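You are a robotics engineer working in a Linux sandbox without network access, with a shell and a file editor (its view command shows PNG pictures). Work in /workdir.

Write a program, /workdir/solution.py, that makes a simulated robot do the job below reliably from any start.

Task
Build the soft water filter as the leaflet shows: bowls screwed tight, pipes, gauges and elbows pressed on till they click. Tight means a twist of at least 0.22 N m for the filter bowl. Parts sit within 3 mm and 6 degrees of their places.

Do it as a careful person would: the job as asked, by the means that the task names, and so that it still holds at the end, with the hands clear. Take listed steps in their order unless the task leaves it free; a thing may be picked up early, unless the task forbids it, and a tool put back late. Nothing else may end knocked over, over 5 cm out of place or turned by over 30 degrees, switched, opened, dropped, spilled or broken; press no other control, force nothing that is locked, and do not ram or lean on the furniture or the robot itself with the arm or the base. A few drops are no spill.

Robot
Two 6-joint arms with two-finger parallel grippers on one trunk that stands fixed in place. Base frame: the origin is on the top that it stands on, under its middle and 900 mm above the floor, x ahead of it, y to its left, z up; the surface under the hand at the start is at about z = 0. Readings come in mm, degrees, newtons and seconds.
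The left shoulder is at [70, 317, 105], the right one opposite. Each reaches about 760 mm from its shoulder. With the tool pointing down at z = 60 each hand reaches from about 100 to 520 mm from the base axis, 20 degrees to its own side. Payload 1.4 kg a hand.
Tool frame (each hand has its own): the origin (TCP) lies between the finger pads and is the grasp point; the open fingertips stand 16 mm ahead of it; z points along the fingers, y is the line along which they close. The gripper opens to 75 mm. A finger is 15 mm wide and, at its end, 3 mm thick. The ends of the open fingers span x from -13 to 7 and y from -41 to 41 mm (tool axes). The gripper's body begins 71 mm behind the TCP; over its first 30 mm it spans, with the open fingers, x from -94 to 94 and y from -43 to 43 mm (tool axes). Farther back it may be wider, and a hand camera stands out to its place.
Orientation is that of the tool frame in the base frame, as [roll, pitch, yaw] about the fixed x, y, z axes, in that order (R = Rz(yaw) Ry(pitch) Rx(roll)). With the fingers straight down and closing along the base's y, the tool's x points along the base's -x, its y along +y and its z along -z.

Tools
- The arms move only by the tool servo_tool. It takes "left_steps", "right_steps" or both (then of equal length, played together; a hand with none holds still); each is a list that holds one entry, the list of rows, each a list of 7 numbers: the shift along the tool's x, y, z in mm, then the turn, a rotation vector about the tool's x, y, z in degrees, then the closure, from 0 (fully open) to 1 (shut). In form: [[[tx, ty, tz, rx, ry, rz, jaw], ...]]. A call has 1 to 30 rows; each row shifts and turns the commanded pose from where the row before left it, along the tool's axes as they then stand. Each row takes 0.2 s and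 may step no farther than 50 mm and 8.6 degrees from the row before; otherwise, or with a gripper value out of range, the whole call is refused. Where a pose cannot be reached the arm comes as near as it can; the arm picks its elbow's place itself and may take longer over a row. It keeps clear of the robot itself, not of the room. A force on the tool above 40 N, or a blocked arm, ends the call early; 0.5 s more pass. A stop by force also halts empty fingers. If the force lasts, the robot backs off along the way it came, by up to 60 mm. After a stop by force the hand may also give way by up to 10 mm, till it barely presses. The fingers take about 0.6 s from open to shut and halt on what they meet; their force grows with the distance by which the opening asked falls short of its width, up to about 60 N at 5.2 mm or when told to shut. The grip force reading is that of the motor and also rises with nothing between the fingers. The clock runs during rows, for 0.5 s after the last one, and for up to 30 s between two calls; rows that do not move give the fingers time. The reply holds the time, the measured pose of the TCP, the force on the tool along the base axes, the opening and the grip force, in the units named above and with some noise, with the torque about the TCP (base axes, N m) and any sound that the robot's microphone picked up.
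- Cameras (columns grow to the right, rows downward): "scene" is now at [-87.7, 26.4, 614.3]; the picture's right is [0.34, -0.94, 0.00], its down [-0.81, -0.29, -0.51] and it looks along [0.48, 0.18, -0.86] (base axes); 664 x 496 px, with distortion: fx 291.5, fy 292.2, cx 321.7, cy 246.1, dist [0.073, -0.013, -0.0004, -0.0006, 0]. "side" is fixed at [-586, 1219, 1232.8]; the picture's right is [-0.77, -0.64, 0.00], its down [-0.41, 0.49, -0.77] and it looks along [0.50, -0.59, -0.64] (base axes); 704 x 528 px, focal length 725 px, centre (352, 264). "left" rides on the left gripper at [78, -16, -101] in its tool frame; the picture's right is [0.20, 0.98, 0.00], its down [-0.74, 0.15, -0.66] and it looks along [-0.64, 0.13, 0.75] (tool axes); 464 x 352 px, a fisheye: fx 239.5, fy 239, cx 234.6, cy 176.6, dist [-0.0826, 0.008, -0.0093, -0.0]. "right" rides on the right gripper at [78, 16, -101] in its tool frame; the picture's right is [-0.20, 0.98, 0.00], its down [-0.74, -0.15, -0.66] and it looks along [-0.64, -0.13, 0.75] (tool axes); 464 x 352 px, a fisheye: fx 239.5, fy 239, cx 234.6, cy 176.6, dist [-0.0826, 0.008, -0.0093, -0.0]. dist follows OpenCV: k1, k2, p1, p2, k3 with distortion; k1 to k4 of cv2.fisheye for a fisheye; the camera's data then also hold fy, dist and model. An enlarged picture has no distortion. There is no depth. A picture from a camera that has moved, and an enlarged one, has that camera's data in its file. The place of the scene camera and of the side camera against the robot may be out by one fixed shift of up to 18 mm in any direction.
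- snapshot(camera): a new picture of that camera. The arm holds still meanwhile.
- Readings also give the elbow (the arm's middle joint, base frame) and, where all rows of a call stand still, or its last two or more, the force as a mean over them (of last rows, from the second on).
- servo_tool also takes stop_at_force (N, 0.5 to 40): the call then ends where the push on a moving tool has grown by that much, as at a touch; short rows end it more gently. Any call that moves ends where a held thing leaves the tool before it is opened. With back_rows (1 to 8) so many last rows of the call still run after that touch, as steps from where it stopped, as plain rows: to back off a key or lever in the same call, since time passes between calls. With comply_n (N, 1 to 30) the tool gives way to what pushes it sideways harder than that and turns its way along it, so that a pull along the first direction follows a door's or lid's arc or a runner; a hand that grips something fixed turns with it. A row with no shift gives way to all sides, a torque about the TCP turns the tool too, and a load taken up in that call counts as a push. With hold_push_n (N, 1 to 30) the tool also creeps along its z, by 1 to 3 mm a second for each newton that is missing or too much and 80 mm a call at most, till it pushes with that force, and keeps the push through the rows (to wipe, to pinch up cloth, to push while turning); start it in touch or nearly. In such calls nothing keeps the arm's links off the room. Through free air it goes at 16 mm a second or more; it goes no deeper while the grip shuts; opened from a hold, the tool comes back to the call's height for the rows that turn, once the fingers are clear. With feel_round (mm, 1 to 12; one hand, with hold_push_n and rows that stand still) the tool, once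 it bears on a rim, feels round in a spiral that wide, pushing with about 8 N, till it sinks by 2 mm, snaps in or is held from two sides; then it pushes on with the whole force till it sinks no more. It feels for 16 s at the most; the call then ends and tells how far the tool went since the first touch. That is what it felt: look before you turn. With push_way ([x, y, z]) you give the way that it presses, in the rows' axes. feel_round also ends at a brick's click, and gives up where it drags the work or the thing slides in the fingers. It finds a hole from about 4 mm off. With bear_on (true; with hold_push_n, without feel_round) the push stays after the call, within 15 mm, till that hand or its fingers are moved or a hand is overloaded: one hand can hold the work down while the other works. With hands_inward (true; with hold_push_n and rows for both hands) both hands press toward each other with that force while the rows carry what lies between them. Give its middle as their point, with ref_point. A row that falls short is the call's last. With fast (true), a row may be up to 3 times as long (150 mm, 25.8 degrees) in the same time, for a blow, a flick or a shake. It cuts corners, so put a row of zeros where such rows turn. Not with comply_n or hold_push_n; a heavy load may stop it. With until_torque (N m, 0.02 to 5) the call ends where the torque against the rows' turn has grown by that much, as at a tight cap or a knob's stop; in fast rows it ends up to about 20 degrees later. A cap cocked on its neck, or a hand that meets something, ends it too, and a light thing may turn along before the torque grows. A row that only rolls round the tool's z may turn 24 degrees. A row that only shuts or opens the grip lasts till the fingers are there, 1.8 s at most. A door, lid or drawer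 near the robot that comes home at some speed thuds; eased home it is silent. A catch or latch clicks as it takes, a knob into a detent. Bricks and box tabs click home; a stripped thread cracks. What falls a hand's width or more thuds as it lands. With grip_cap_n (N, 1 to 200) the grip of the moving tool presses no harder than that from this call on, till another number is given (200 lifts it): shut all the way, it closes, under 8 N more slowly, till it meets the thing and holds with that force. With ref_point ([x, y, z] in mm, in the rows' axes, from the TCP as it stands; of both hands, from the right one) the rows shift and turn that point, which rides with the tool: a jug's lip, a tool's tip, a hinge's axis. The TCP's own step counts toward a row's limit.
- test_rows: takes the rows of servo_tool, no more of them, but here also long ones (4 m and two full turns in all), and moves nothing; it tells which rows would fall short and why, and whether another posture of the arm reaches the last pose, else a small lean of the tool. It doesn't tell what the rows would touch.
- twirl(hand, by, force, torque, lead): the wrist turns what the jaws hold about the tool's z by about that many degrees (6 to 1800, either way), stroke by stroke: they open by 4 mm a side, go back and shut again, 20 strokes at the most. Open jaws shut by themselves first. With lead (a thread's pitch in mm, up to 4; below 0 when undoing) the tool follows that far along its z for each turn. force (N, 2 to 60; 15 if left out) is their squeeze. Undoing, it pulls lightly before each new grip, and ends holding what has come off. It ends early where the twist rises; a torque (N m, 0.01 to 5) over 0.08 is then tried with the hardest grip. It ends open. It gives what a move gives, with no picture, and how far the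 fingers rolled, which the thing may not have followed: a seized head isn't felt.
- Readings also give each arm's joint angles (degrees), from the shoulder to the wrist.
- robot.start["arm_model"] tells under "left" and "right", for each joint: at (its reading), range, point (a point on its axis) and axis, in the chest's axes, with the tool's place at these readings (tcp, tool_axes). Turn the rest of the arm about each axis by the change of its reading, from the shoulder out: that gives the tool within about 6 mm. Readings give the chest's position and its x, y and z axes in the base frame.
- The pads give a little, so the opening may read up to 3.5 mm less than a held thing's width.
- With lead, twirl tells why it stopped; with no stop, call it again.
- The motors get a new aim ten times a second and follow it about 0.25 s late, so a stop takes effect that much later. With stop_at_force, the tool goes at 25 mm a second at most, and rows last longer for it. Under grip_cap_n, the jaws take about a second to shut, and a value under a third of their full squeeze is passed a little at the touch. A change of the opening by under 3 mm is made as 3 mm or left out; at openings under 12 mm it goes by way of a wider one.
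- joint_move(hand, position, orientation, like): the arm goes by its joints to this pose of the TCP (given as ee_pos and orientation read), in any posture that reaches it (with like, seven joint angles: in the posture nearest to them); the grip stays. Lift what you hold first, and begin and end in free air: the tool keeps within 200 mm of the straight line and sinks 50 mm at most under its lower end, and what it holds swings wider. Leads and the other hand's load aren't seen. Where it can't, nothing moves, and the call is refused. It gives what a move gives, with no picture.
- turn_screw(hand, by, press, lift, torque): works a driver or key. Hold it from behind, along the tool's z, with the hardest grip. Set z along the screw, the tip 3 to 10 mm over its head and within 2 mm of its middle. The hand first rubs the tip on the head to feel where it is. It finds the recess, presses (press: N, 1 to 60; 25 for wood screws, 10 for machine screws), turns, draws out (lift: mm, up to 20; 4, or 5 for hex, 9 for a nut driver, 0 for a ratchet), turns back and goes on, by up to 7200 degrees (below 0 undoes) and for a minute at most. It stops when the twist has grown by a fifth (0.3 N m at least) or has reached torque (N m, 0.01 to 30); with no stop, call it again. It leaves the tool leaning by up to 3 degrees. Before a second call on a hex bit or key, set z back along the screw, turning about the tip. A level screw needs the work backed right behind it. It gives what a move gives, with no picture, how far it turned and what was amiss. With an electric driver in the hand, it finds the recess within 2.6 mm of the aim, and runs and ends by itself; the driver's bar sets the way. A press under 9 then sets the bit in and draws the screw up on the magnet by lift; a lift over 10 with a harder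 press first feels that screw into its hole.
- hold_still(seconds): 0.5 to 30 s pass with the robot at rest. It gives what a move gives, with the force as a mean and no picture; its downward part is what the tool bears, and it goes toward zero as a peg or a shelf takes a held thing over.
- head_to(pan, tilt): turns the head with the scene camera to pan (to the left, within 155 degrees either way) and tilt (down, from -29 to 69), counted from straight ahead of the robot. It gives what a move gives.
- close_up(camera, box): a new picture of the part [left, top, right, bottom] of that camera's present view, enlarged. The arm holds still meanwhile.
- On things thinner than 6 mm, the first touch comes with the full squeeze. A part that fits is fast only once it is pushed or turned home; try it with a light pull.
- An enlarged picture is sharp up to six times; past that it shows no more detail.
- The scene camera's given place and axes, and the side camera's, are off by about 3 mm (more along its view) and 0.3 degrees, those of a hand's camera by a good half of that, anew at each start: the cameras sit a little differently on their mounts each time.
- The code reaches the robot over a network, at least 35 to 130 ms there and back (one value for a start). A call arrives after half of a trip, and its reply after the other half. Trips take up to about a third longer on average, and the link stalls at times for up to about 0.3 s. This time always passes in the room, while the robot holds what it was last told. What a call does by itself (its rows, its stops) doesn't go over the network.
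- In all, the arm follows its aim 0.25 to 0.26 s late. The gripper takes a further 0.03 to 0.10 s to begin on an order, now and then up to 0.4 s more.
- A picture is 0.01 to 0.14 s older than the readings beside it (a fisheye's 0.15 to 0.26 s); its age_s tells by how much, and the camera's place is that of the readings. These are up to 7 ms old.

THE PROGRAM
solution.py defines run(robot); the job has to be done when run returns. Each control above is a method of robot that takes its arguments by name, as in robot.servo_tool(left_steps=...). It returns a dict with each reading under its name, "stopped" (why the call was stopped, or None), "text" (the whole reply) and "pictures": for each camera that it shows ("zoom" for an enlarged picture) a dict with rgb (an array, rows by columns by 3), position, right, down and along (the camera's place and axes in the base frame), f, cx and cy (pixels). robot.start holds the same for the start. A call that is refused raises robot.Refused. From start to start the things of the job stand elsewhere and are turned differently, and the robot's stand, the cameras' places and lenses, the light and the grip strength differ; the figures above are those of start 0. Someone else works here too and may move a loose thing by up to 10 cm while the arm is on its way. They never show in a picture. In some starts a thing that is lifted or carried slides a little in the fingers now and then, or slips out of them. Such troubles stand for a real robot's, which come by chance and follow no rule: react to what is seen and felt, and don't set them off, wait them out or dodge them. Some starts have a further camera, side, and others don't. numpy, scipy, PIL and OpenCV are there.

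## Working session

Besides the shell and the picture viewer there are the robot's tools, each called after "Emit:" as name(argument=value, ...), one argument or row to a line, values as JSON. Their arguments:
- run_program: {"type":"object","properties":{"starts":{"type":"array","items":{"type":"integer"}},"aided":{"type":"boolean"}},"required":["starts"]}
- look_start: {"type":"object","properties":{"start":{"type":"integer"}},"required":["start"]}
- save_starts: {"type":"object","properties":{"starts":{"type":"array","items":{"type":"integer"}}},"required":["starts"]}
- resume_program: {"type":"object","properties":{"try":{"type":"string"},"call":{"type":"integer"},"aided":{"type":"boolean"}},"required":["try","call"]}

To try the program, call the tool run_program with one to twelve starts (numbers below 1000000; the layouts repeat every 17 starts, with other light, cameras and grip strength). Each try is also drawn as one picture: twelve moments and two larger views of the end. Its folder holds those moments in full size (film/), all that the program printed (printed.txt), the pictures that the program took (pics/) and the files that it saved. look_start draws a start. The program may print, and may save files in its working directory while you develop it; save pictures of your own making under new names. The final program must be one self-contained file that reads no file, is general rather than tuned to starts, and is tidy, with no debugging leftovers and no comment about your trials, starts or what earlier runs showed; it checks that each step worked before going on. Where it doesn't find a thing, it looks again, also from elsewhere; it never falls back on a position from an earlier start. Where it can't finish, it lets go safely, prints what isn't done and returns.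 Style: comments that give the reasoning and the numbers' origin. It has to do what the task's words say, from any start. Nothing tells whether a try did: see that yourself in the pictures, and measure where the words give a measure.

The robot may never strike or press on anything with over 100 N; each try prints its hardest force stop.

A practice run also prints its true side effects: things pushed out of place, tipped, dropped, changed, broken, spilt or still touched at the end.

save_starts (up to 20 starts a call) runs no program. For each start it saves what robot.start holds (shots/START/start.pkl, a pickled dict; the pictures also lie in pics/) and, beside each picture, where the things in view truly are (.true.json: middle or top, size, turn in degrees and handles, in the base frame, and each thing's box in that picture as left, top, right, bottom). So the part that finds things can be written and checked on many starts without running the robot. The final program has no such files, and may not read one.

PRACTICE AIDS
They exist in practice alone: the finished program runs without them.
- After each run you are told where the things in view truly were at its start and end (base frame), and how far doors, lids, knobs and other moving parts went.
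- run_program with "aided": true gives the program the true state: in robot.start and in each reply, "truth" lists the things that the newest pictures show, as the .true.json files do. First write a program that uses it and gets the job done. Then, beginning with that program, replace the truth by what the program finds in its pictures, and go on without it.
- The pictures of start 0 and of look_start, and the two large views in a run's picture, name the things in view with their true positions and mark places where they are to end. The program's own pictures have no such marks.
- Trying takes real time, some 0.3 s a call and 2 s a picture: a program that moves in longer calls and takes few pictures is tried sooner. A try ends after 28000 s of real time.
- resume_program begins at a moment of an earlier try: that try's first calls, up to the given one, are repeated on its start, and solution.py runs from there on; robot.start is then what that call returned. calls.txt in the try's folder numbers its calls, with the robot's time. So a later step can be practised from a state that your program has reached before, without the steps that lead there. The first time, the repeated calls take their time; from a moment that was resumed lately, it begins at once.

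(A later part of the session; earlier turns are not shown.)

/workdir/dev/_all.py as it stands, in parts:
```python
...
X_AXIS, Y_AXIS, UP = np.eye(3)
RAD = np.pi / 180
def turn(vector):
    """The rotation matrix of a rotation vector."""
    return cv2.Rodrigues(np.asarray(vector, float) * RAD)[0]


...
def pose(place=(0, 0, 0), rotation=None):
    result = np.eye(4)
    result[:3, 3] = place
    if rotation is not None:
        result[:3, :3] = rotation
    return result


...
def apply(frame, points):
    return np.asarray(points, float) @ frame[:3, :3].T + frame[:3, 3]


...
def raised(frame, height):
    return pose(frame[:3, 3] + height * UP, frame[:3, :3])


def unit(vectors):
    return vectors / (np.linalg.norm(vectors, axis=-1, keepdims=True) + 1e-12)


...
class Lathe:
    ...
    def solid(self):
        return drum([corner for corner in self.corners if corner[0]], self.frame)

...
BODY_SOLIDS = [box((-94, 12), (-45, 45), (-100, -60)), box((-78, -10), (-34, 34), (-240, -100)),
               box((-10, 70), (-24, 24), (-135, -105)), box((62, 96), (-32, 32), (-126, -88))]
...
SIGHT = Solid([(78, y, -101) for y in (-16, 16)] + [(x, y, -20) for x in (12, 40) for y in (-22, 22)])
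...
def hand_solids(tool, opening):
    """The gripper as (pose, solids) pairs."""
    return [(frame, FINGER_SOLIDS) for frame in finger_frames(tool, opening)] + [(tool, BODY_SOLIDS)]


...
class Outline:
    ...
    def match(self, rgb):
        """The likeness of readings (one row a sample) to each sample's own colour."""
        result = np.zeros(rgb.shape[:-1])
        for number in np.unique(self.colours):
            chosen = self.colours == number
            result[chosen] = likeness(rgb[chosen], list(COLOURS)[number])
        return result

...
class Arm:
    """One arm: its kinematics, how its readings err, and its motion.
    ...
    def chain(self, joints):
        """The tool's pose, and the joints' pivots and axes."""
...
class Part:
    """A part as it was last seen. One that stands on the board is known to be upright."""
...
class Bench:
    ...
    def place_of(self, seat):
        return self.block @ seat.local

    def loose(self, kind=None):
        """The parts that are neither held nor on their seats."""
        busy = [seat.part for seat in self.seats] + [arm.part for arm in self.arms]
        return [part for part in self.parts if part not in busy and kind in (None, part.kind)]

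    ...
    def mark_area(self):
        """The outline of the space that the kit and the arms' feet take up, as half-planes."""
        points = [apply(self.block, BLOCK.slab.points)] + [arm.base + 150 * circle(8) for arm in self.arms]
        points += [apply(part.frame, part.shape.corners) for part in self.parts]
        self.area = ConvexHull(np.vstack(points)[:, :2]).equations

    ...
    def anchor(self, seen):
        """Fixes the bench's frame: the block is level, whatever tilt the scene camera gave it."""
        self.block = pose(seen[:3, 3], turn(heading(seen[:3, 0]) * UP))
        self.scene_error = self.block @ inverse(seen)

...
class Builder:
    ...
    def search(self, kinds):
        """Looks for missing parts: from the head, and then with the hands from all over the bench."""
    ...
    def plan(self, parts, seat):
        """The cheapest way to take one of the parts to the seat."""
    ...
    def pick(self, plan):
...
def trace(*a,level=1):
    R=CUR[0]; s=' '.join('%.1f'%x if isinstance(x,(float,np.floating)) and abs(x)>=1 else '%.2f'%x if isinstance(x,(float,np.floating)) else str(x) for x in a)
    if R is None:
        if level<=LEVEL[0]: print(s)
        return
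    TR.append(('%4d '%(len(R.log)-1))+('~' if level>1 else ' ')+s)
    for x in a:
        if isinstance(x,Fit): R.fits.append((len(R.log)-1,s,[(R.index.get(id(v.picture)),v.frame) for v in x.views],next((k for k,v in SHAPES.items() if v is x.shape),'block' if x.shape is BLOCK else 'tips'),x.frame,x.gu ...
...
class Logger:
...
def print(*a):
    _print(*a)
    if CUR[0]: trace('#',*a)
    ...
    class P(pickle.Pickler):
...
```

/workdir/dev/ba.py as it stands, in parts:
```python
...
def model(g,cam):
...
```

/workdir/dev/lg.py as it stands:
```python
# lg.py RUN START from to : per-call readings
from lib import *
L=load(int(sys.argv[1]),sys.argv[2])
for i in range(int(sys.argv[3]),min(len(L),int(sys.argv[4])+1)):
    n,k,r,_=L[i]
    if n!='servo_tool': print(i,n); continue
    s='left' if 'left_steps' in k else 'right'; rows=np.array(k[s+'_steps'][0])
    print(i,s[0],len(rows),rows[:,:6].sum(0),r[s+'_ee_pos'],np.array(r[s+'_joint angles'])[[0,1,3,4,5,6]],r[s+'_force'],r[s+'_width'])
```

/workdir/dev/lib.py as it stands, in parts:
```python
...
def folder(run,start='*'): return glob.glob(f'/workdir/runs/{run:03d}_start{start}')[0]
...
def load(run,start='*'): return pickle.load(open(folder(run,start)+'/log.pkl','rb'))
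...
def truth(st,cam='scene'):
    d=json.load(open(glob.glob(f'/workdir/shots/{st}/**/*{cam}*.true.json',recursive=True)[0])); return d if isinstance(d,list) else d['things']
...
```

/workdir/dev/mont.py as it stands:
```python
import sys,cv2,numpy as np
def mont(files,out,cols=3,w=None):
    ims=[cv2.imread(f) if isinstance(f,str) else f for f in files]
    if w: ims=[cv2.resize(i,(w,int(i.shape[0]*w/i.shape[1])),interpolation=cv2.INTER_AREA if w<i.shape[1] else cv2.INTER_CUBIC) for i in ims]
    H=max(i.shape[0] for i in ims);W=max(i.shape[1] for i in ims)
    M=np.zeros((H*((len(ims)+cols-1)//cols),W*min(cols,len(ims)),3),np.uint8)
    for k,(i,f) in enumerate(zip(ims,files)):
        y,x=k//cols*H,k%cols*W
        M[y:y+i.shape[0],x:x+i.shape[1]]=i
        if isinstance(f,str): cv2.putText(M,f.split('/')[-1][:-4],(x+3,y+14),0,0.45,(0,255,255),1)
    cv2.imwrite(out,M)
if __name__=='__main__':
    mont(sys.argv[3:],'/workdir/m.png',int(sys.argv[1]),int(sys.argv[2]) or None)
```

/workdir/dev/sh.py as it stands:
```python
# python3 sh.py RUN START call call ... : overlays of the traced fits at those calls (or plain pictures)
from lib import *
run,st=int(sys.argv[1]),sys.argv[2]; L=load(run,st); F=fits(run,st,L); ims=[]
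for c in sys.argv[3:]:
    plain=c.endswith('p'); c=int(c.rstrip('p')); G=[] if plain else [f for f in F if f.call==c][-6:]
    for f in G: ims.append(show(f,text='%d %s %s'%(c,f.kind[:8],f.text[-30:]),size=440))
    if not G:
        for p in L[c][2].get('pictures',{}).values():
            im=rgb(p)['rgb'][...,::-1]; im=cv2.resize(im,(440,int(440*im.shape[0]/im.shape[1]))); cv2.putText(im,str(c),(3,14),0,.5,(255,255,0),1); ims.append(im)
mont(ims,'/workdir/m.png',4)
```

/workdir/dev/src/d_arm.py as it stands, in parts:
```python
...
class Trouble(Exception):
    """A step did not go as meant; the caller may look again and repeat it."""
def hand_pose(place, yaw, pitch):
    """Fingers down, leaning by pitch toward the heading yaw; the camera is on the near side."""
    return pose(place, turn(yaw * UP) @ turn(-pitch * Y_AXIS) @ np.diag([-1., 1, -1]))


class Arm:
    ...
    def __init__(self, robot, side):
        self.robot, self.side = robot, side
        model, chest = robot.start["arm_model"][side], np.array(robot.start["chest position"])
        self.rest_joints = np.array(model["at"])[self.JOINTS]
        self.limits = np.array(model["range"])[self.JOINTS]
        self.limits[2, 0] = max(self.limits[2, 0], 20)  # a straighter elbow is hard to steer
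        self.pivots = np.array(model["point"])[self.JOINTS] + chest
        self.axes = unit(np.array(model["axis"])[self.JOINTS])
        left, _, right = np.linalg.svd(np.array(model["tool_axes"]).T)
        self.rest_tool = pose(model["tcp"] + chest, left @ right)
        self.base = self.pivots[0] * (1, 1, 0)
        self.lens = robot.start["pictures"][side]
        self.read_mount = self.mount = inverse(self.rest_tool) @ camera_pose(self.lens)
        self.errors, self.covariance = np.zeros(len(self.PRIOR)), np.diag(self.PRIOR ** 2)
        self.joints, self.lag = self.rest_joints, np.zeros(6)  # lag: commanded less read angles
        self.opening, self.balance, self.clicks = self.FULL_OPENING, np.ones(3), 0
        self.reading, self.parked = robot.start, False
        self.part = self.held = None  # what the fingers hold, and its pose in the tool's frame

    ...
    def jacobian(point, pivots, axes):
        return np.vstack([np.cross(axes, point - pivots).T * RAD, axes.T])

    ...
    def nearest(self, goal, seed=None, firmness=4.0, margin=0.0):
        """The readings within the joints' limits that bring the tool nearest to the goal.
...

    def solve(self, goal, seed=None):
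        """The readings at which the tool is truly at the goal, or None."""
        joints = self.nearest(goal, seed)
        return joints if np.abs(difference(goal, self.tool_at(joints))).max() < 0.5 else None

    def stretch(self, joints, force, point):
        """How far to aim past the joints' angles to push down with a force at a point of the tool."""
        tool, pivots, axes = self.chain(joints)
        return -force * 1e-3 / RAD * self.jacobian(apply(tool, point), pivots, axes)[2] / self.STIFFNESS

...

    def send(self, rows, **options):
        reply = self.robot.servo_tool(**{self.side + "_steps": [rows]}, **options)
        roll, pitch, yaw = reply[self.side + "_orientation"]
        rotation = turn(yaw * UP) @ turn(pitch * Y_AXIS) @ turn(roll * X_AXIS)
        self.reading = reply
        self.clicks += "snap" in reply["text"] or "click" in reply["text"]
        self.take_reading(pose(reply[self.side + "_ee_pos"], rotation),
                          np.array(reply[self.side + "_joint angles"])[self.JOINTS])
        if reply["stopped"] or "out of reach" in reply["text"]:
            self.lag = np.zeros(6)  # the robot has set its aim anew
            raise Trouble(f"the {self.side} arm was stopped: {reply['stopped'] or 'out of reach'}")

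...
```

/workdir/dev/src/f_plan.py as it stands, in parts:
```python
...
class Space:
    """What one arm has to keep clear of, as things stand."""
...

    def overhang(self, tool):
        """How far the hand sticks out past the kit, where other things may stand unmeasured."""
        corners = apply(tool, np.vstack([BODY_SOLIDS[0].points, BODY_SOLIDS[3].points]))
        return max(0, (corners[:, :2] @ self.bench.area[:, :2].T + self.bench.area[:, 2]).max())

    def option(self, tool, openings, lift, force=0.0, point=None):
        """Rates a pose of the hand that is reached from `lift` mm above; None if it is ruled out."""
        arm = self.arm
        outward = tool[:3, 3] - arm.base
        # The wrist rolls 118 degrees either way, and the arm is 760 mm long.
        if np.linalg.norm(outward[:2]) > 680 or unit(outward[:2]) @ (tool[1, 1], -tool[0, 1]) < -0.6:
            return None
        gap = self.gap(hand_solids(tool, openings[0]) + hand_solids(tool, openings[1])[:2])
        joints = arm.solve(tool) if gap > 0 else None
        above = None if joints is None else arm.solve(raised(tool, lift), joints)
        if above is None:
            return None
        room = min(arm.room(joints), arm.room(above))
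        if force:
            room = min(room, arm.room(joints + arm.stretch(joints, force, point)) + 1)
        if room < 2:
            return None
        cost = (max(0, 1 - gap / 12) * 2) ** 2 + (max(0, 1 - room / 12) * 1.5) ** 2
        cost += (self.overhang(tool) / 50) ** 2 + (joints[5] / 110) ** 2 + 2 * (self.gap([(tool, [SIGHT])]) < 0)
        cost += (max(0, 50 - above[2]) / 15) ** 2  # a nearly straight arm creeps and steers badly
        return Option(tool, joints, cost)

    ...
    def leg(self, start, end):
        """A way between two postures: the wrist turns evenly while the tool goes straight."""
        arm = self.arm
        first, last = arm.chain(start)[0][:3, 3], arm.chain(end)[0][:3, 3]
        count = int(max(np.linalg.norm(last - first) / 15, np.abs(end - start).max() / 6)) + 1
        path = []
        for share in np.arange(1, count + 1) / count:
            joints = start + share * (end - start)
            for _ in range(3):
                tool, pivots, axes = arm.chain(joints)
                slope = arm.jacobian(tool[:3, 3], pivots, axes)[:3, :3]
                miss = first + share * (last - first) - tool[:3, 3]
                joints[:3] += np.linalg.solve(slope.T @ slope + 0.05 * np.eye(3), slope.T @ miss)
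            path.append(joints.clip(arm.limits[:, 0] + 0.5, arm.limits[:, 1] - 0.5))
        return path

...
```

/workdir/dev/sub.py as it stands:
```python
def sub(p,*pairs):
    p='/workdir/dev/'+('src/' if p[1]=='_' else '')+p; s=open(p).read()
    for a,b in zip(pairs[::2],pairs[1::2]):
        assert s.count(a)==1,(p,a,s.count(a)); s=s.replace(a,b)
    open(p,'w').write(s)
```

```bash
cd /workdir/dev && cat > t26.py <<'E'
from lib import *
import re
D=pickle.load(open('../runs/024_start0/foot.pkl','rb'))
class Rb: pass
R=Rb(); R.start=load(24,'0')[0][2]; a=Arm(R,'left')
for hd,z,p,sw,r,q,why,g in D:
    m=re.search(r'row 2: ([^;]*)',why); cam=apply(g,[(78,-16,-101)])[0]-a.base
    _,piv,_=a.chain(q); u=unit(piv[2]-piv[1]); c=apply(g,(78,-16,-101))-piv[1]; 
    print(hd,z,p,sw,'r %.0f'%r,q,'cam r %.0f z %.0f'%(np.hypot(*cam[:2]),cam[2]),'to upper arm %.0f along %.0f'%(np.linalg.norm(c-(c@u)*u),c@u),m.group(1)[:30] if m else '')
E
python3 t26.py
```

```text
0 30 0 0 r 159 [  0.  -11.2 136.8  54.4  90.    0. ] cam r 82 z 131 to upper arm 67 along 14 the arm would meet the robot's
0 30 15 0 r 193 [  0.  -18.9 141.5  42.4  90.    0. ] cam r 93 z 107 to upper arm 70 along -21 the arm would meet the robot's
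0 30 30 0 r 206 [  0.  -31.8 151.5  30.3  90.    0. ] cam r 89 z 78 to upper arm 46 along -58 the arm would meet the robot's
0 30 45 0 r 193 [  0.  -55.2 164.6  25.6  90.    0. ] cam r 68 z 46 to upper arm 27 along -72 the arm would meet the robot's
0 30 15 45 r 118 [  0.2 -38.9 150.8  57.4 100.6  44.2] cam r 101 z 107 to upper arm 88 along -22 the arm would meet the robot's
0 30 15 90 r 134 [  0.3 -29.9 147.   63.  105.   90.3] cam r 181 z 107 to upper arm 152 along -63 the arm would meet the robot's
0 30 38 45 r 131 [ 30.1 -45.9 156.1  58.5 126.5  71.3] cam r 113 z 62 to upper arm 62 along -85 the arm would meet the robot's
0 30 15 -90 r 134 [ -0.2 -29.9 146.9  63.   75.  -90.2] cam r 155 z 107 to upper arm 133 along -47 the arm would meet the robot's
0 60 0 0 r 143 [  0.  -17.3 134.1  63.2  90.    0. ] cam r 67 z 161 to upper arm 62 along 40 the arm would meet the robot's
0 60 15 0 r 181 [  0.  -24.1 137.6  51.5  90.    0. ] cam r 81 z 137 to upper arm 69 along 5 the arm would meet the robot's
0 60 30 0 r 212 [  0.  -31.9 144.6  37.3  90.    0. ] cam r 95 z 108 to upper arm 66 along -36 the arm would meet the robot's
0 60 45 0 r 218 [  0.  -46.5 156.1  25.4  90.    0. ] cam r 93 z 76 to upper arm 33 along -72 the arm would meet the robot's
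0 60 15 45 r 115 [  0.2 -40.5 144.5  65.3 100.6  44.2] cam r 99 z 137 to upper arm 96 along 2 the arm would meet the robot's
0 60 15 90 r 131 [  0.3 -32.2 141.1  71.2 105.   90.3] cam r 178 z 137 to upper arm 160 along -40 the arm would meet the robot's
0 60 38 45 r 134 [ 29.2 -45.8 149.3  64.5 126.3  70.2] cam r 114 z 92 to upper arm 74 along -66 the arm would meet the robot's
0 60 15 -90 r 131 [ -0.2 -32.2 141.   71.2  75.  -90.2] cam r 153 z 137 to upper arm 141 along -23 the arm would meet the robot's
0 110 0 0 r 93 [  0.  -30.6 130.3  80.3  90.    0. ] cam r 22 z 211 to upper arm 52 along 94 
0 110 15 0 r 124 [  0.  -38.4 132.7  70.7  90.    0. ] cam r 28 z 187 to upper arm 56 along 63 the arm would meet the robot's
0 110 30 0 r 178 [  0.  -41.3 136.7  54.6  90.    0. ] cam r 62 z 158 to upper arm 67 along 14 the arm would meet the robot's
0 110 45 0 r 218 [  0.  -46.6 144.8  36.8  90.    0. ] cam r 93 z 126 to upper arm 67 along -37 the arm would meet the robot's
0 110 15 45 r 93 [  0.3 -44.6 134.2  79.7 100.6  44.3] cam r 89 z 187 to upper arm 107 along 49 
0 110 15 90 r 112 [  0.3 -36.6 131.5  85.2 105.   90.3] cam r 163 z 187 to upper arm 169 along 2 the arm would meet the robot's
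0 110 38 45 r 109 [ 38.2 -47.5 137.9  84.4 127.7  81.4] cam r 104 z 142 to upper arm 92 along -25 the arm would meet the robot's
0 110 15 -90 r 112 [ -0.3 -36.5 131.5  85.2  75.  -90.3] cam r 140 z 187 to upper arm 150 along 21 the arm would meet the robot's
0 170 0 0 r 93 [  0.  -28.8 118.9  88.   90.    0. ] cam r 22 z 271 to upper arm 77 along 148 
0 170 15 0 r 93 [  0.  -41.2 119.2  87.   90.    0. ] cam r 18 z 247 to upper arm 74 along 126 
0 170 30 0 r 93 [  0.  -55.  124.1  80.9  90.    0. ] cam r 30 z 218 to upper arm 69 along 102 
0 170 45 0 r 93 [  0.1 -69.8 129.7  75.   90.1   0.1] cam r 37 z 186 to upper arm 60 along 78 
0 170 15 45 r 93 [ -2.4 -40.3 120.3  88.   99.5  41.4] cam r 89 z 247 to upper arm 130 along 103 
0 170 15 90 r 93 [-12.4 -39.2 124.3  88.  102.1  75.7] cam r 149 z 247 to upper arm 186 along 69 
0 170 38 45 r 124 [ 30.6 -41.9 122.7  88.  126.4  71.8] cam r 110 z 202 to upper arm 132 along 24 joint 4 at its end (1 is at th
0 170 15 -90 r 93 [ 12.4 -39.2 124.2  88.   78.  -75.6] cam r 127 z 247 to upper arm 164 along 89 
-25 60 0 0 r 143 [ 25.  -17.3 134.1  63.2  90.    0. ] cam r 67 z 161 to upper arm 62 along 40 the arm would meet the robot's
-25 60 15 0 r 181 [ 25.  -24.1 137.6  51.5  90.    0. ] cam r 81 z 137 to upper arm 69 along 5 the arm would meet the robot's
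-25 60 30 0 r 212 [ 25.  -31.9 144.6  37.3  90.    0. ] cam r 95 z 108 to upper arm 66 along -36 the arm would meet the robot's
-25 60 45 0 r 218 [ 25.  -46.5 156.1  25.4  90.    0. ] cam r 93 z 76 to upper arm 33 along -72 the arm would meet the robot's
-25 60 15 45 r 115 [ 25.2 -40.5 144.5  65.3 100.6  44.2] cam r 99 z 137 to upper arm 96 along 2 the arm would meet the robot's
-25 60 15 90 r 131 [ 25.3 -32.2 141.1  71.2 105.   90.3] cam r 178 z 137 to upper arm 160 along -40 the arm would meet the robot's
-25 60 38 45 r 134 [ 54.2 -45.8 149.3  64.5 126.3  70.2] cam r 114 z 92 to upper arm 74 along -66 the arm would meet the robot's
-25 60 15 -90 r 128 [ 24.8 -33.  141.4  71.7  75.  -90.3] cam r 151 z 137 to upper arm 138 along -23 the arm would meet the robot's
```

```bash
cd /workdir/dev && for s in 25 28 29 30; do echo "== $s"; grep -h "SEAT\|review\|askew\|flattened\|lowered\| # " ../runs/023_start$s/trace.txt | cut -c1-130 | head -22; done
```

```text
== 25
  50  SEAT sediment sealing ring left [ 317.1 -155.4   14.2] pitch 22 yaw -45.0 29.8 cost 0.16 1.6 2.9
  70    lowered [-0.2 -0.5  2.6]
  74    askew? [ 7.   1.7 14.3] 21.8 s0.51 c0.71 v0.55 q0.40 n36 0.40
  74    review [ 7.   1.7 14.3] 21.8 0.50 s0.51 c0.71 v0.55 q0.40 n36
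  74  # sediment sealing ring: the ring is beside its seat
  76  SEAT sediment sealing ring left [ 317.3 -240.9   14.2] pitch 45 yaw -120.0 14.8 cost 1.7 2.2 2.6
  98    lowered [ 1.7 -0.5  0.9]
 102    review [0.9 0.4 4.2] 0.48 -0.00 s0.93 c0.99 v0.43 q0.79 n51
 102  # sediment sealing ring: the ring cannot be pressed down
 107    review [0.5 0.1 4.3] 0.75 -0.01 s0.86 c0.98 v0.44 q0.74 n48
 107  # sediment sealing ring: the ring cannot be pressed down
 112    review [0.5 0.2 4.3] 0.68 -0.00 s0.86 c0.97 v0.44 q0.74 n48
 112  # sediment sealing ring: the ring cannot be pressed down
 113  # Not done: sediment sealing ring, carbon sealing ring, resin sealing ring, resin cartridge, carbon cartridge, sediment cart
== 28
  50  SEAT sediment sealing ring left [ 342.8 -145.6   18.6] pitch 22 yaw -30.0 30.0 cost 0.16 1.6 2.8
  81    lowered [0.1 0.7 0.2]
  85    review [ 0.3 -0.8 -0.3] 0.62 -0.00 s0.98 c0.80 v0.45 q0.75 n56
  86  SEAT carbon sealing ring right [ 342.9 -230.5   18.6] pitch 30 yaw 15.0 60.0 cost 0.52 1.6 3.1
 108    lowered [1.6 0.7 4.7]
 112    askew? [0.9 0.  7.7] 16.1 s0.95 c0.90 v0.67 q0.88 n82 0.62
 112    review [0.9 0.  7.7] 16.1 1.0 s0.95 c0.90 v0.67 q0.88 n82
 117    flattened [-2.7 -2.3  1.2] [0.4, 0.7, 4.0]
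 120    review [ 0.9 -0.3  7.7] 16.4 1.0 s0.94 c0.90 v0.66 q0.87 n80
 125    flattened [-2.8 -2.8  1.7] [0.3, -0.2, 2.8]
 128    review [ 1.  -0.5  7.8] 16.5 1.1 s0.92 c0.89 v0.67 q0.85 n79
 137    flattened [-3.4 -1.9  0.7] [-0.9, -1.9, 5.6]
 138  # carbon sealing ring: the carbon sealing ring does not sit as it should
 140  SEAT carbon sealing ring right [ 443.2 -230.6   18.6] pitch 38 yaw -45.0 60.0 cost 1.1 2.1 2.7
 179    lowered [-0.4  1.   4.3]
 183    askew? [ 2.5 -0.4 10.6] 18.5 s0.50 c0.84 v0.86 q0.44 n55 0.53
 183    review [1.4 0.  2.4] 1.9 -0.02 s0.53 c0.44 v0.47 q0.31 n32
 183  # carbon sealing ring: the ring cannot be pressed down
 188    askew? [ 0.9  0.3 13.7] 23.1 s0.53 c0.70 v0.67 q0.42 n46 0.51
 188    review [1.5 1.5 5.9] 3.4 -0.04 s0.51 c0.56 v0.35 q0.25 n23
 188  # carbon sealing ring: the ring cannot be pressed down
 193    askew? [ 0.7 -0.5 14.8] 19.4 s0.93 c0.85 v0.73 q0.83 n87 0.47
== 29
  50  SEAT sediment sealing ring left [ 323.5 -138.9   19.7] pitch 22 yaw -45.0 29.0 cost 0.16 1.6 2.9
  72    lowered [ 1.4  0.4 -0.1]
  76    review [-0.1  1.   0.2] 0.80 -0.00 s0.96 c0.89 v0.39 q0.69 n48
  77  SEAT carbon sealing ring right [ 322.  -224.2   19.7] pitch 38 yaw 15.0 59.0 cost 1.1 1.6 2.7
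  98    lowered [ 0.4 -1.3  1.6]
 102    askew? [0.9 0.6 5.6] 13.2 s0.74 c0.95 v0.52 q0.72 n49 0.50
 102    review [0.9 0.6 5.6] 13.2 0.09 s0.74 c0.95 v0.52 q0.72 n49
 109    flattened [-1.1  0.1  1.6] [1.5, 1.6, 4.6]
 112    review [ 0.3 -0.9  7.6] 16.6 -0.93 s0.97 c0.95 v0.73 q0.93 n90
 118    flattened [-0.7  1.4  1.5] [0.3, 1.0, 3.9]
 121    askew? [ 1.2 -1.3  8.6] 18.0 s0.94 c0.95 v0.67 q0.91 n81 0.56
 121    review [ 1.2 -1.3  8.6] 18.0 0.16 s0.94 c0.95 v0.67 q0.91 n81
 127    flattened [-1.9 -0.8  0.9] [-0.3, 0.1, 3.2]
 128  # carbon sealing ring: the carbon sealing ring does not sit as it should
 130  SEAT carbon sealing ring right [ 422.2 -226.2   19.7] pitch 38 yaw -45.0 59.0 cost 1.1 2.0 2.7
 168    lowered [0.6 0.5 4.4]
 173    askew? [1.9 1.7 4.2] 13.7 s0.80 c0.85 v0.38 q0.54 n39 0.63
 173    review [1.9 1.7 4.2] 13.7 0.63 s0.80 c0.85 v0.38 q0.54 n39
 182    flattened [-1.3 -1.6  5.4] [0.5, -0.1, 3.1]
 185    askew? [-2.   0.7  4.5] 7.3 s0.60 c0.84 v0.55 q0.53 n42 0.61
 185    review [-0.3  2.   0.8] 9.2 1.6 s0.61 c0.89 v0.48 q0.55 n38
 194    flattened [-1.9 -0.1  5.9] [0.8, 1.6, 4.0]
== 30
  45  SEAT sediment sealing ring left [ 286.5 -155.1   25.4] pitch 22 yaw -45.0 31.0 cost 0.16 1.6 2.9
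  65    lowered [ 0.2 -0.6  0.1]
  69    review [-0.2  0.7  0.1] 0.88 -0.00 s0.94 c0.89 v0.41 q0.71 n49
  70  SEAT carbon sealing ring right [ 288.1 -240.1   25.4] pitch 30 yaw 15.0 61.0 cost 0.52 1.6 2.7
  92    lowered [ 0.2 -0.3  3.5]
  96    askew? [ 1.1 -0.2  7.7] 16.5 s0.93 c0.90 v0.70 q0.87 n84 0.41
  96    review [ 1.1 -0.2  7.7] 16.5 1.1 s0.93 c0.90 v0.70 q0.87 n84
 101    flattened [-3.4 -3.3  0.7] [-1.0, 0.3, 6.3]
 104    review [ 1.1 -0.4  7.8] 16.7 1.4 s0.95 c0.91 v0.67 q0.89 n82
 113    flattened [-3.1 -1.7  0.9] [-0.1, 0.1, 6.3]
 116    review [ 1.3 -0.6  7.9] 16.7 1.8 s0.97 c0.92 v0.67 q0.91 n83
 121    flattened [-0.5 -0.6 13.4] [-0.8, -2.3, 9.1]
 122  # carbon sealing ring: the carbon sealing ring does not sit as it should
 124  SEAT carbon sealing ring right [ 388.1 -238.5   25.4] pitch 30 yaw -45.0 61.0 cost 0.52 2.3 2.7
 151    lowered [-0.4  0.3  4.8]
 155    askew? [-1.  -2.1  5. ] 6.0 s0.56 c0.89 v0.56 q0.51 n40 0.71
 155    review [-0.2  0.4  0.3] 1.3 -0.00 s0.71 c0.95 v0.38 q0.53 n35
 156  SEAT resin sealing ring left [308.9 179.6  56.3] pitch 22 yaw 46.1 -74.0 cost 0.16 4.4 3.0
 166  # resin sealing ring: the fingers have missed
 168  # resin sealing ring: no hand can take the ring to its place
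 170  # resin sealing ring: no hand can take the ring to its place
 172  # resin sealing ring: no hand can take the ring to its place
```

```bash
cd /workdir/dev && python3 sh.py 23 28 112p 112 120p 111p && cp ../m.png ../m1.png && python3 sh.py 23 25 74p 74 && cp ../m.png ../m2.png && python3 - <<'E'
import cv2,numpy as np
a=cv2.imread('/workdir/m1.png');b=cv2.imread('/workdir/m2.png');w=max(a.shape[1],b.shape[1])
cv2.imwrite('/workdir/m.png',np.vstack([np.pad(x,((0,0),(0,w-x.shape[1]),(0,0))) for x in (a,b)]))
E
python3 lg.py 23 28 104 118
```

```text
104 r 3 [-0.8 -0.3 -1.3  0.3 -0.2  0. ] [380.4, 171.6, 87.4] [ 59.4  53.8  38.6  55.4 101.   -5.7] [1.0, 1.4, 0.1] 3.4
105 r 3 [-0.4  0.  -0.9 -0.2 -0.1  0.1] [380.4, 171.6, 87.5] [ 59.4  53.8  38.6  55.4 101.   -5.7] [-0.1, 0.7, -0.9] 3.4
106 snapshot
107 close_up
108 r 5 [ 4.6  2.1  6.8  0.4 -0.1 -0.6] [380.6, 172.4, 84.6] [ 59.6  52.4  42.   52.6 101.4  -5.7] [2.7, 2.8, 0.2] 3.4
109 r 4 [0. 0. 0. 0. 0. 0.] [380.1, 172.1, 83.1] [ 59.6  52.3  42.5  52.3 101.4  -5.7] [0.9, 2.2, 1.0] 16.6
110 r 4 [ -8.3  -5.2 -11.9   0.1   0.2   0.3] [381.6, 173.4, 111.9] [ 59.5  52.4  36.4  56.5 101.3  -5.7] [-2.6, -3.5, -0.6] 16.6
111 snapshot
112 close_up
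113 r 4 [0. 0. 0. 0. 0. 0.] [381.5, 173.5, 109.5] [ 59.5  52.9  35.8  57.  101.4  -5.7] [-1.7, -0.3, 0.5] 50.6
114 r 8 [ -0.9  20.1  -6.8 -10.9  -8.5   7.3] [360.1, 182.7, 98.7] [58.  41.  61.4 37.  89.5 -0.7] [1.6, 2.1, 1.1] 50.6
115 snapshot
116 r 4 [14.2 -1.9 16.4  0.1  0.8  0. ] [361.8, 182.8, 86.0] [57.9 41.  64.4 33.7 89.4 -0.8] [0.9, 1.3, 0.2] 50.6
117 r 8 [26.3  1.6 18.8  0.3  2.8 -0.1] [358.3, 180.2, 69.7] [58.1 41.  67.8 31.2 89.5 -0.5] [0.4, 0.7, 4.0] 50.6
118 r 5 [-38.6  -1.5 -33.   -0.3  -3.1  -0.3] [361.9, 182.9, 97.4] [57.9 41.  61.9 36.1 89.4 -0.6] [-0.2, -1.5, -1.2] 50.6
```

View /workdir/m.png

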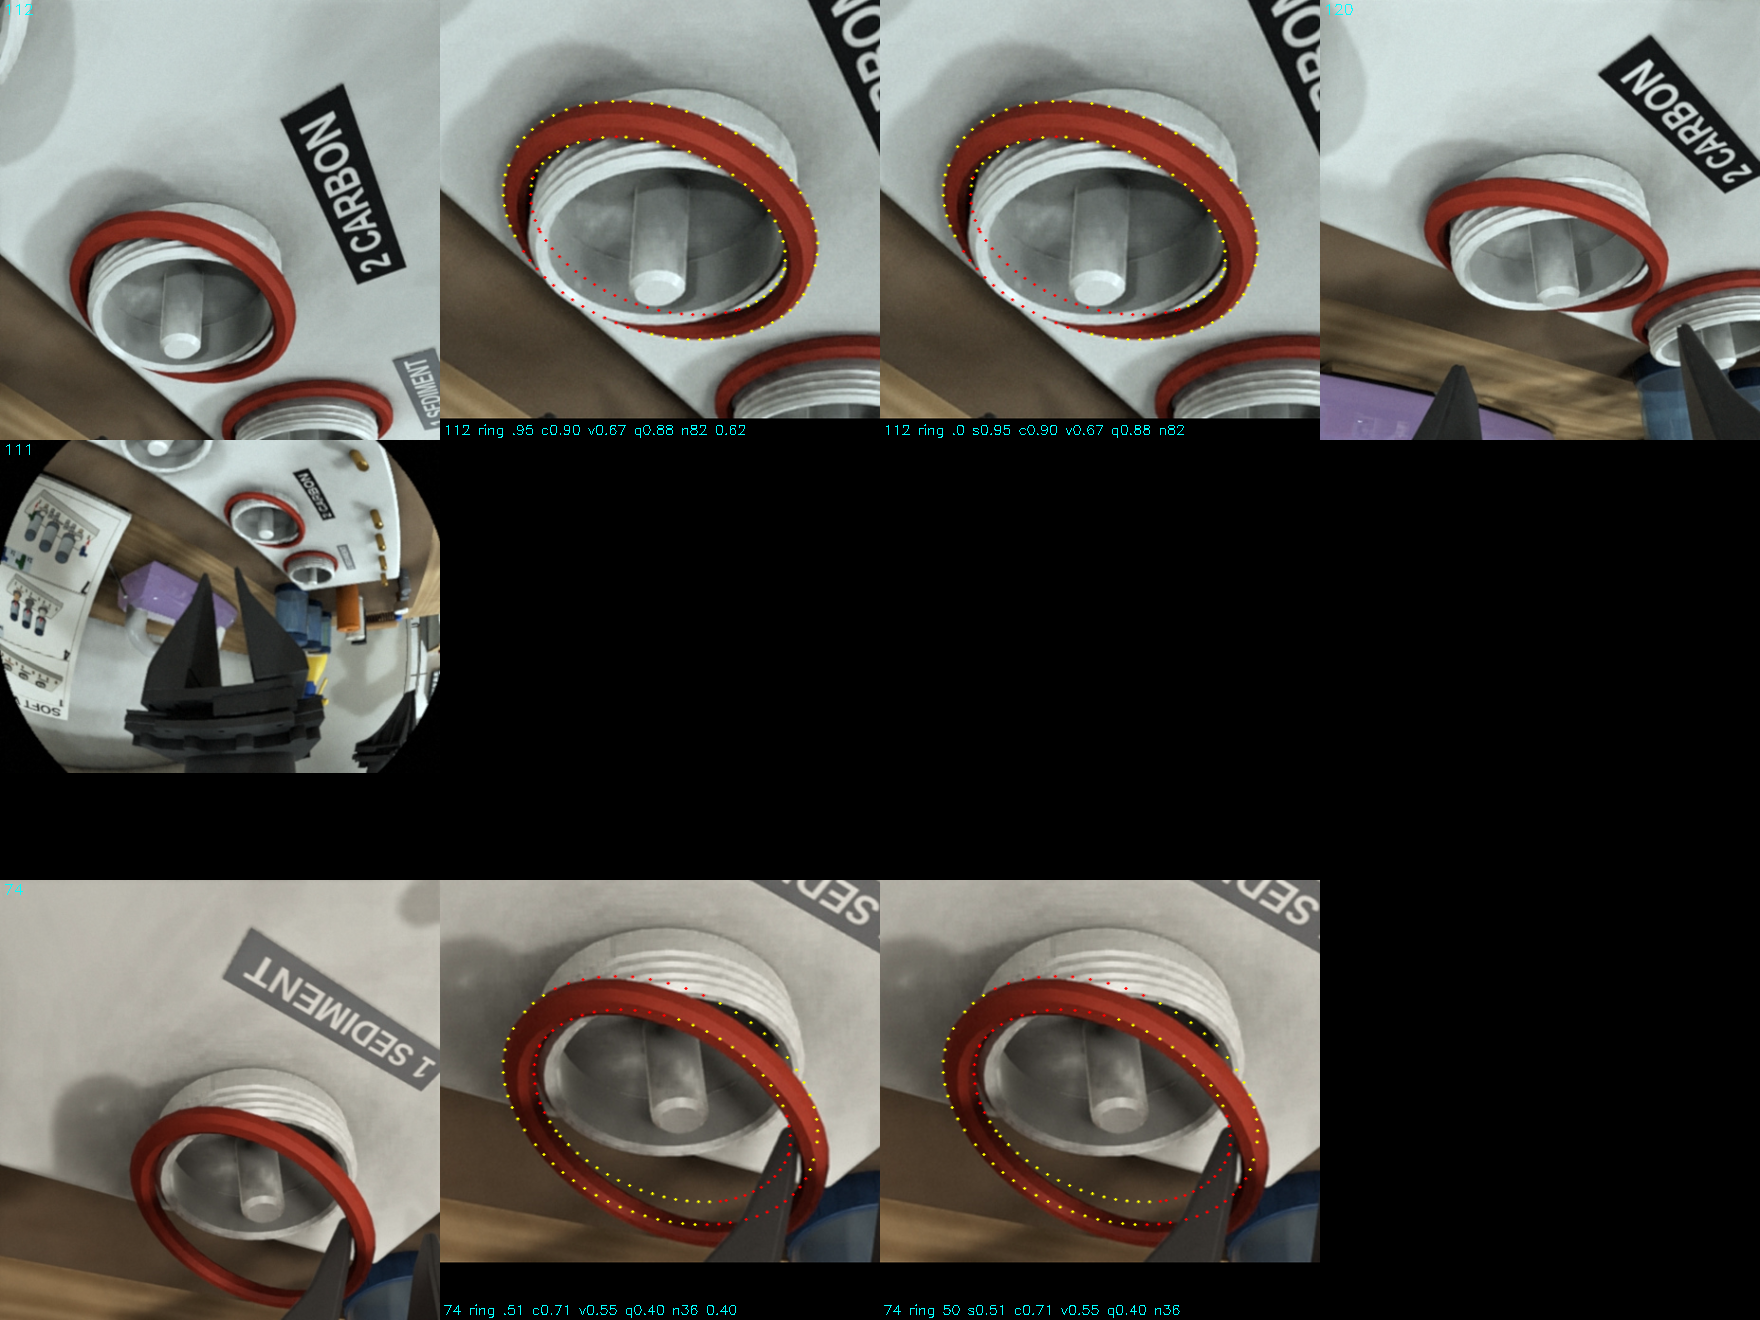

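```bash
cd /workdir/dev && cat > t27.py <<'E'
from lib import *
import re
from scipy.spatial.transform import Rotation as Rot
run=int(sys.argv[1])
for st in sys.argv[2:]:
    L=load(run,st); cur=None
    def rd(i,s):
        while s+'_ee_pos' not in L[i][2]: i-=1
        r=L[i][2]; return pose(r[s+'_ee_pos'],Rot.from_euler('xyz',r[s+'_orientation'],degrees=True).as_matrix())
    o=[]
    for l in open(folder(run,st)+'/trace.txt'):
        m=re.match(r'\s*(\d+)\s+SEAT (.*?) (left|right) ',l)
        if m:
            if len(o)>1: print(st,cur,' | '.join(o))
            cur,side=m.group(2),m.group(3); o=[]
        m=re.match(r'\s*(\d+)\s+held .*?\] \[([^\]]*)\]',l)
        if m: held=np.array(m.group(2).split(),float)
        m=re.match(r'\s*(\d+)\s+offset \[([^\]]*)\]',l)
        if m: oc,off=int(m.group(1)),np.array(m.group(2).split(),float)
        m=re.match(r'\s*(\d+)\s+entered (\S+) (\S+)',l)
        if m:
            c=int(m.group(1)); a=off+apply(rd(c-1,side),held)-apply(rd(oc,side),held); b=off+apply(rd(c,side),held)-apply(rd(oc,side),held)
            o.append('%s>%s %.0f'%(a[:2],b[:2],float(m.group(3))-float(m.group(2))))
        m=re.match(r'\s*(\d+)\s+lowered \S+ \[([^\]]*)\]',l)
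        if m and o: o[-1]+=' in '+str(np.array(m.group(2).split(),float)[:2])
E
python3 t27.py 23 24 26 27 31 32 33 | cut -c1-260
```

```text
24 sediment cartridge [ 0.  -0.7]>[ 2.4 -0.5] -0 | [-0.2 -0.4]>[ 2.  -0.7] -0 | [1.6 0.2]>[ 2.3 -0.1] -0 | [0.  0.8]>[-0.7  1. ] -7 in [0.3 0.1]
24 first link pipe [-0.6 -0.2]>[ 2.3 -1.5] -0 | [ 0.2 -0.7]>[-0.1  0.7] -8 in [ 0.1 -0.5]
24 inlet gauge [ 0.3 -0.8]>[ 1.8 -0.8] -0 | [0.7 0.3]>[ 0.  -0.9] -7 in [ 0.7 -0.2]
26 first link pipe [ 0.4 -0.3]>[1.  0.3] -1 | [-0.1  0. ]>[ 0.3 -0. ] -5 in [0.3 0.3]
26 second link pipe [ 0.8 -0.2]>[-0.3 -0.3] -4 | [-0.2  0.2]>[-0.1  0.1] -9 in [0.1 0.4]
27 inlet gauge [-0.3 -0.8]>[ 0.6 -0.6] -1 | [0.4 0. ]>[0.6 0.1] -7 in [ 0.3 -0.2]
27 outlet gauge [0.3 0.1]>[ 1.6 -1.6] 0 | [0.2 0. ]>[ 1.4 -1.8] 1 | [ 1.5 -0. ]>[ 2.  -0.8] 0 | [0.3 0.7]>[1.1 0.8] 0 | [-1.6 -0.1]>[-1.3 -0.8] -7 in [-0.  -0.6]
31 inlet elbow [-0.1  0.4]>[2.4 0.7] 0 | [-0.7  0.5]>[-0.3 -0.5] -7 in [ 0.5 -0.2]
32 resin cartridge [-0.8 -0.6]>[ 1.9 -1.1] 0 | [-0.4 -0.8]>[ 0.8 -2.1] 0 | [ 1.9 -0.3]>[ 1.5 -1.9] 0 | [0.6 1.1]>[-0.4  0.7] -8 in [-0.3  0.7]
32 sediment cartridge [ 0.3 -1.2]>[ 1.9 -1.1] 0 | [ 0.7 -0.2]>[ 0.5 -0.5] -6 in [-0.6  0.8]
32 inlet gauge [0.6 0.1]>[ 1.7 -0.1] 1 | [-0.2 -0.8]>[-1.2  0.4] -7 in [-0.5 -0.2]
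```

```bash
cd /workdir/dev && cp -r src src_ctx4 && cat sub.py && python3 - <<'E'
from sub import sub
sub('d_arm.py',
'''        self.limits = np.array(model["range"])[self.JOINTS]
        self.limits[2, 0] = max''','''        # The robot keeps each joint 1.5 degrees inside its range.
        self.limits = np.array(model["range"])[self.JOINTS] + (1.7, -1.7)
        self.limits[2, 0] = max''',
'''    def solve(self, goal, seed=None):''','''    def foot_gap(self, joints):
        """How far the hand is from where the robot stops it, lest it meet the arm's own foot.

        By test_rows, the camera keeps 97 mm from the foot's axis, less once it is over the
        shoulder at z = 135, and the fingers keep 135 mm.
        """
        tool = self.chain(joints)[0]
        camera, fingers = (tool @ self.read_mount)[:3, 3] - self.base, tool[:3, 3] - self.base
        return min(np.hypot(*camera[:2]) - 97 + 1.3 * max(0, camera[2] - 135), np.hypot(*fingers[:2]) - 135)

    def solve(self, goal, seed=None):''',
'''        reply = self.robot.servo_tool(**{self.side + "_steps": [rows]}, **options)
''','''        try:
            reply = self.robot.servo_tool(**{self.side + "_steps": [rows]}, **options)
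        except self.robot.Refused as refusal:
            self.lag = self.felt_lag()
            raise Trouble(f"the {self.side} arm refused a move: {refusal}")
''',
'''        if reply["stopped"] or "out of reach" in reply["text"]:
            self.lag = np.zeros(6)  # the robot has set its aim anew
''','''        trace("  lag", self.side, *self.lag, *self.felt_lag(), level=2)
        if reply["stopped"] or "out of reach" in reply["text"]:
            self.lag = self.felt_lag()  # the robot has set its aim anew
''',
'''    def send(self, rows, **options):''','''    def felt_lag(self):
        """The lag that the force reading stands for, which the robot reckons from its soft joints."""
        tool, pivots, axes = self.chain(self.joints)
        wrench = np.r_[np.array(self.reading[self.side + "_force"]) * 1e-3 / RAD,
                       self.reading[self.side + "_wrist_torque"]]
        return -wrench @ self.jacobian(tool[:3, 3], pivots, axes) / self.STIFFNESS

    def send(self, rows, **options):''')
sub('f_plan.py',
'''    def overhang(self, tool):
        """How far the hand sticks out past the kit, where other things may stand unmeasured."""
        corners = apply(tool, np.vstack([BODY_SOLIDS[0].points, BODY_SOLIDS[3].points]))
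''','''    def overhang(self, bodies):
        """How far the hand sticks out past the kit, where other things may stand unmeasured."""
        corners = np.vstack([apply(frame, solid.points) for frame, solids in bodies for solid in solids])
''',
'''        gap = self.gap(hand_solids(tool, openings[0]) + hand_solids(tool, openings[1])[:2])
''','''        hand = hand_solids(tool, openings[0])
        gap = self.gap(hand + hand_solids(tool, openings[1])[:2])
''',
'''        room = min(arm.room(joints), arm.room(above))
        if force:
            room = min(room, arm.room(joints + arm.stretch(joints, force, point)) + 1)
        if room < 2:
            return None
        cost = (max(0, 1 - gap / 12) * 2) ** 2 + (max(0, 1 - room / 12) * 1.5) ** 2
        cost += (self.overhang(tool) / 50) ** 2 + (joints[5] / 110) ** 2 + 2 * (self.gap([(tool, [SIGHT])]) < 0)
''','''        aims = [joints, above] + ([joints + arm.stretch(joints, force, point)] if force else [])
        room, foot = min(map(arm.room, aims)), min(map(arm.foot_gap, aims))
        if room < 0.5 or foot < 2:
            return None
        cost = sum((weight * max(0, 1 - margin / ample)) ** 2
                   for margin, ample, weight in ((gap, 12, 2), (room, 11, 1.6), (foot, 20, 2)))
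        cost += (self.overhang(hand) / 20) ** 2 + (joints[5] / 110) ** 2 + 2 * (self.gap([(tool, [SIGHT])]) < 0)
''',
'''        """A way between two postures: the wrist turns evenly while the tool goes straight."""''',
'''        """A way between two postures: the wrist turns evenly while the tool goes straight, or round the foot."""''',
'''            joints = start + share * (end - start)
            for _ in range(3):
                tool, pivots, axes = arm.chain(joints)
                slope = arm.jacobian(tool[:3, 3], pivots, axes)[:3, :3]
                miss = first + share * (last - first) - tool[:3, 3]
                joints[:3] += np.linalg.solve(slope.T @ slope + 0.05 * np.eye(3), slope.T @ miss)
''','''            joints, place = start + share * (end - start), first + share * (last - first)
            wanted = min(15, arm.foot_gap(start) + 50 * share, arm.foot_gap(end) + 50 * (1 - share))
            for number in range(6):
                if number > 1:
                    place += unit((place - arm.base) * (1, 1, 0)) * max(0, wanted - arm.foot_gap(joints))
                tool, pivots, axes = arm.chain(joints)
                slope = arm.jacobian(tool[:3, 3], pivots, axes)[:3, :3]
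                joints[:3] += np.linalg.solve(slope.T @ slope + 0.05 * np.eye(3), slope.T @ (place - tool[:3, 3]))
''')
E
cat > t28.py <<'E'
from lib import *
from multiprocessing import Pool
class Rb: pass
KIND={'sealing ring':'ring','filter bowl':'bowl','pressure gauge':'gauge'}
def layout(st,seed=None):
    R=Rb(); R.start=pickle.load(open(f'/workdir/shots/{st}/start.pkl','rb')); B=Builder(R); b=B.bench
    T0=truth(0,'side') if 0 else None
    t=[x for x in truth(st) if x['name']=='filter block'][0]; blk=pose((*t['centre'][:2],39),turn((t['yaw']+90)*UP)); b.anchor(blk)
    for k,x,y,z,a in [('ring',340,-155,16,0),('ring',340,-240,16,0),('ring',440,-240,16,0),('resin cartridge',350,395,9,0),('sediment cartridge',350,480,9,0),('carbon cartridge',350,565,9,0),('bowl',445,395,9,0),('bowl',445,480,9,0),('bowl',445,565,9,0),('link pipe',250,402,9,0),('link pipe',440,-150,9,0),('gauge',250,480,9,0),('gauge',250,-160,9,0),('inlet elbow',250,557,9,0),('outlet elbow',250,-238,9,180)]:
        b.parts.append(Part(k,blk@pose((x-335,y-180,z-39),turn(a*UP))))
        if k=='ring': b.racks.append(raised(b.parts[-1].frame,-7)@pose(rotation=turn(90*UP*0)))
    for a in b.arms:
        if seed is not None: a.errors[:15]=np.random.default_rng(seed*100+st).normal(0,1,15)*a.PRIOR[:15]*np.r_[[1]*9,.3,.3,.3,1,1,1]
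        yaw=35*np.sign(a.base[1]); a.joints=a.nearest(hand_pose(a.base+turn(yaw*UP)@(220,0,200),yaw,12),None,.3,3)
    b.mark_area(); return B
def job(a):
    st,seed=a; B=layout(st,seed); b=B.bench; o=[]
    for seat in b.seats:
        try: p=B.plan(b.loose(seat.kind),seat)
        except Trouble: o.append('%13s'%'NONE'); seat.part=b.loose(seat.kind)[0]; seat.part.frame=b.place_of(seat); continue
        S=Space(b,p.arm,p.part); oh=S.overhang(hand_solids(p.pick.tool,p.grip.width+16))
        o.append('%s%2d %.1f %.1f %2.0f'%(p.arm.side[0],p.grip.pitch,p.pick.cost,p.place.cost,oh))
        seat.part=p.part; p.part.frame=b.place_of(seat)
    return '%2d %s %s '%(st,seed,b.block[:2,3])+'|'.join(o)
if __name__=='__main__':
    with Pool(8) as P:
        for r in P.imap(job,[(s,k) for s in eval(sys.argv[1]) for k in eval(sys.argv[2])]): print(r)
E
nproc; time OMP_NUM_THREADS=1 python3 t28.py "(3,0,13)" "(None,1,2,3)"; python3 - <<'E'
from lib import *
print([(s,[x for x in truth(s) if x['name']=='filter block'][0]['centre'][:2]) for s in range(17)])
E
```

```text
def sub(p,*pairs):
    p='/workdir/dev/'+('src/' if p[1]=='_' else '')+p; s=open(p).read()
    for a,b in zip(pairs[::2],pairs[1::2]):
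        assert s.count(a)==1,(p,a,s.count(a)); s=s.replace(a,b)
    open(p,'w').write(s)
2
Still running in the background as job /tmp/bash_jobs.1000/d3352bd01516 (pid 5297).
```

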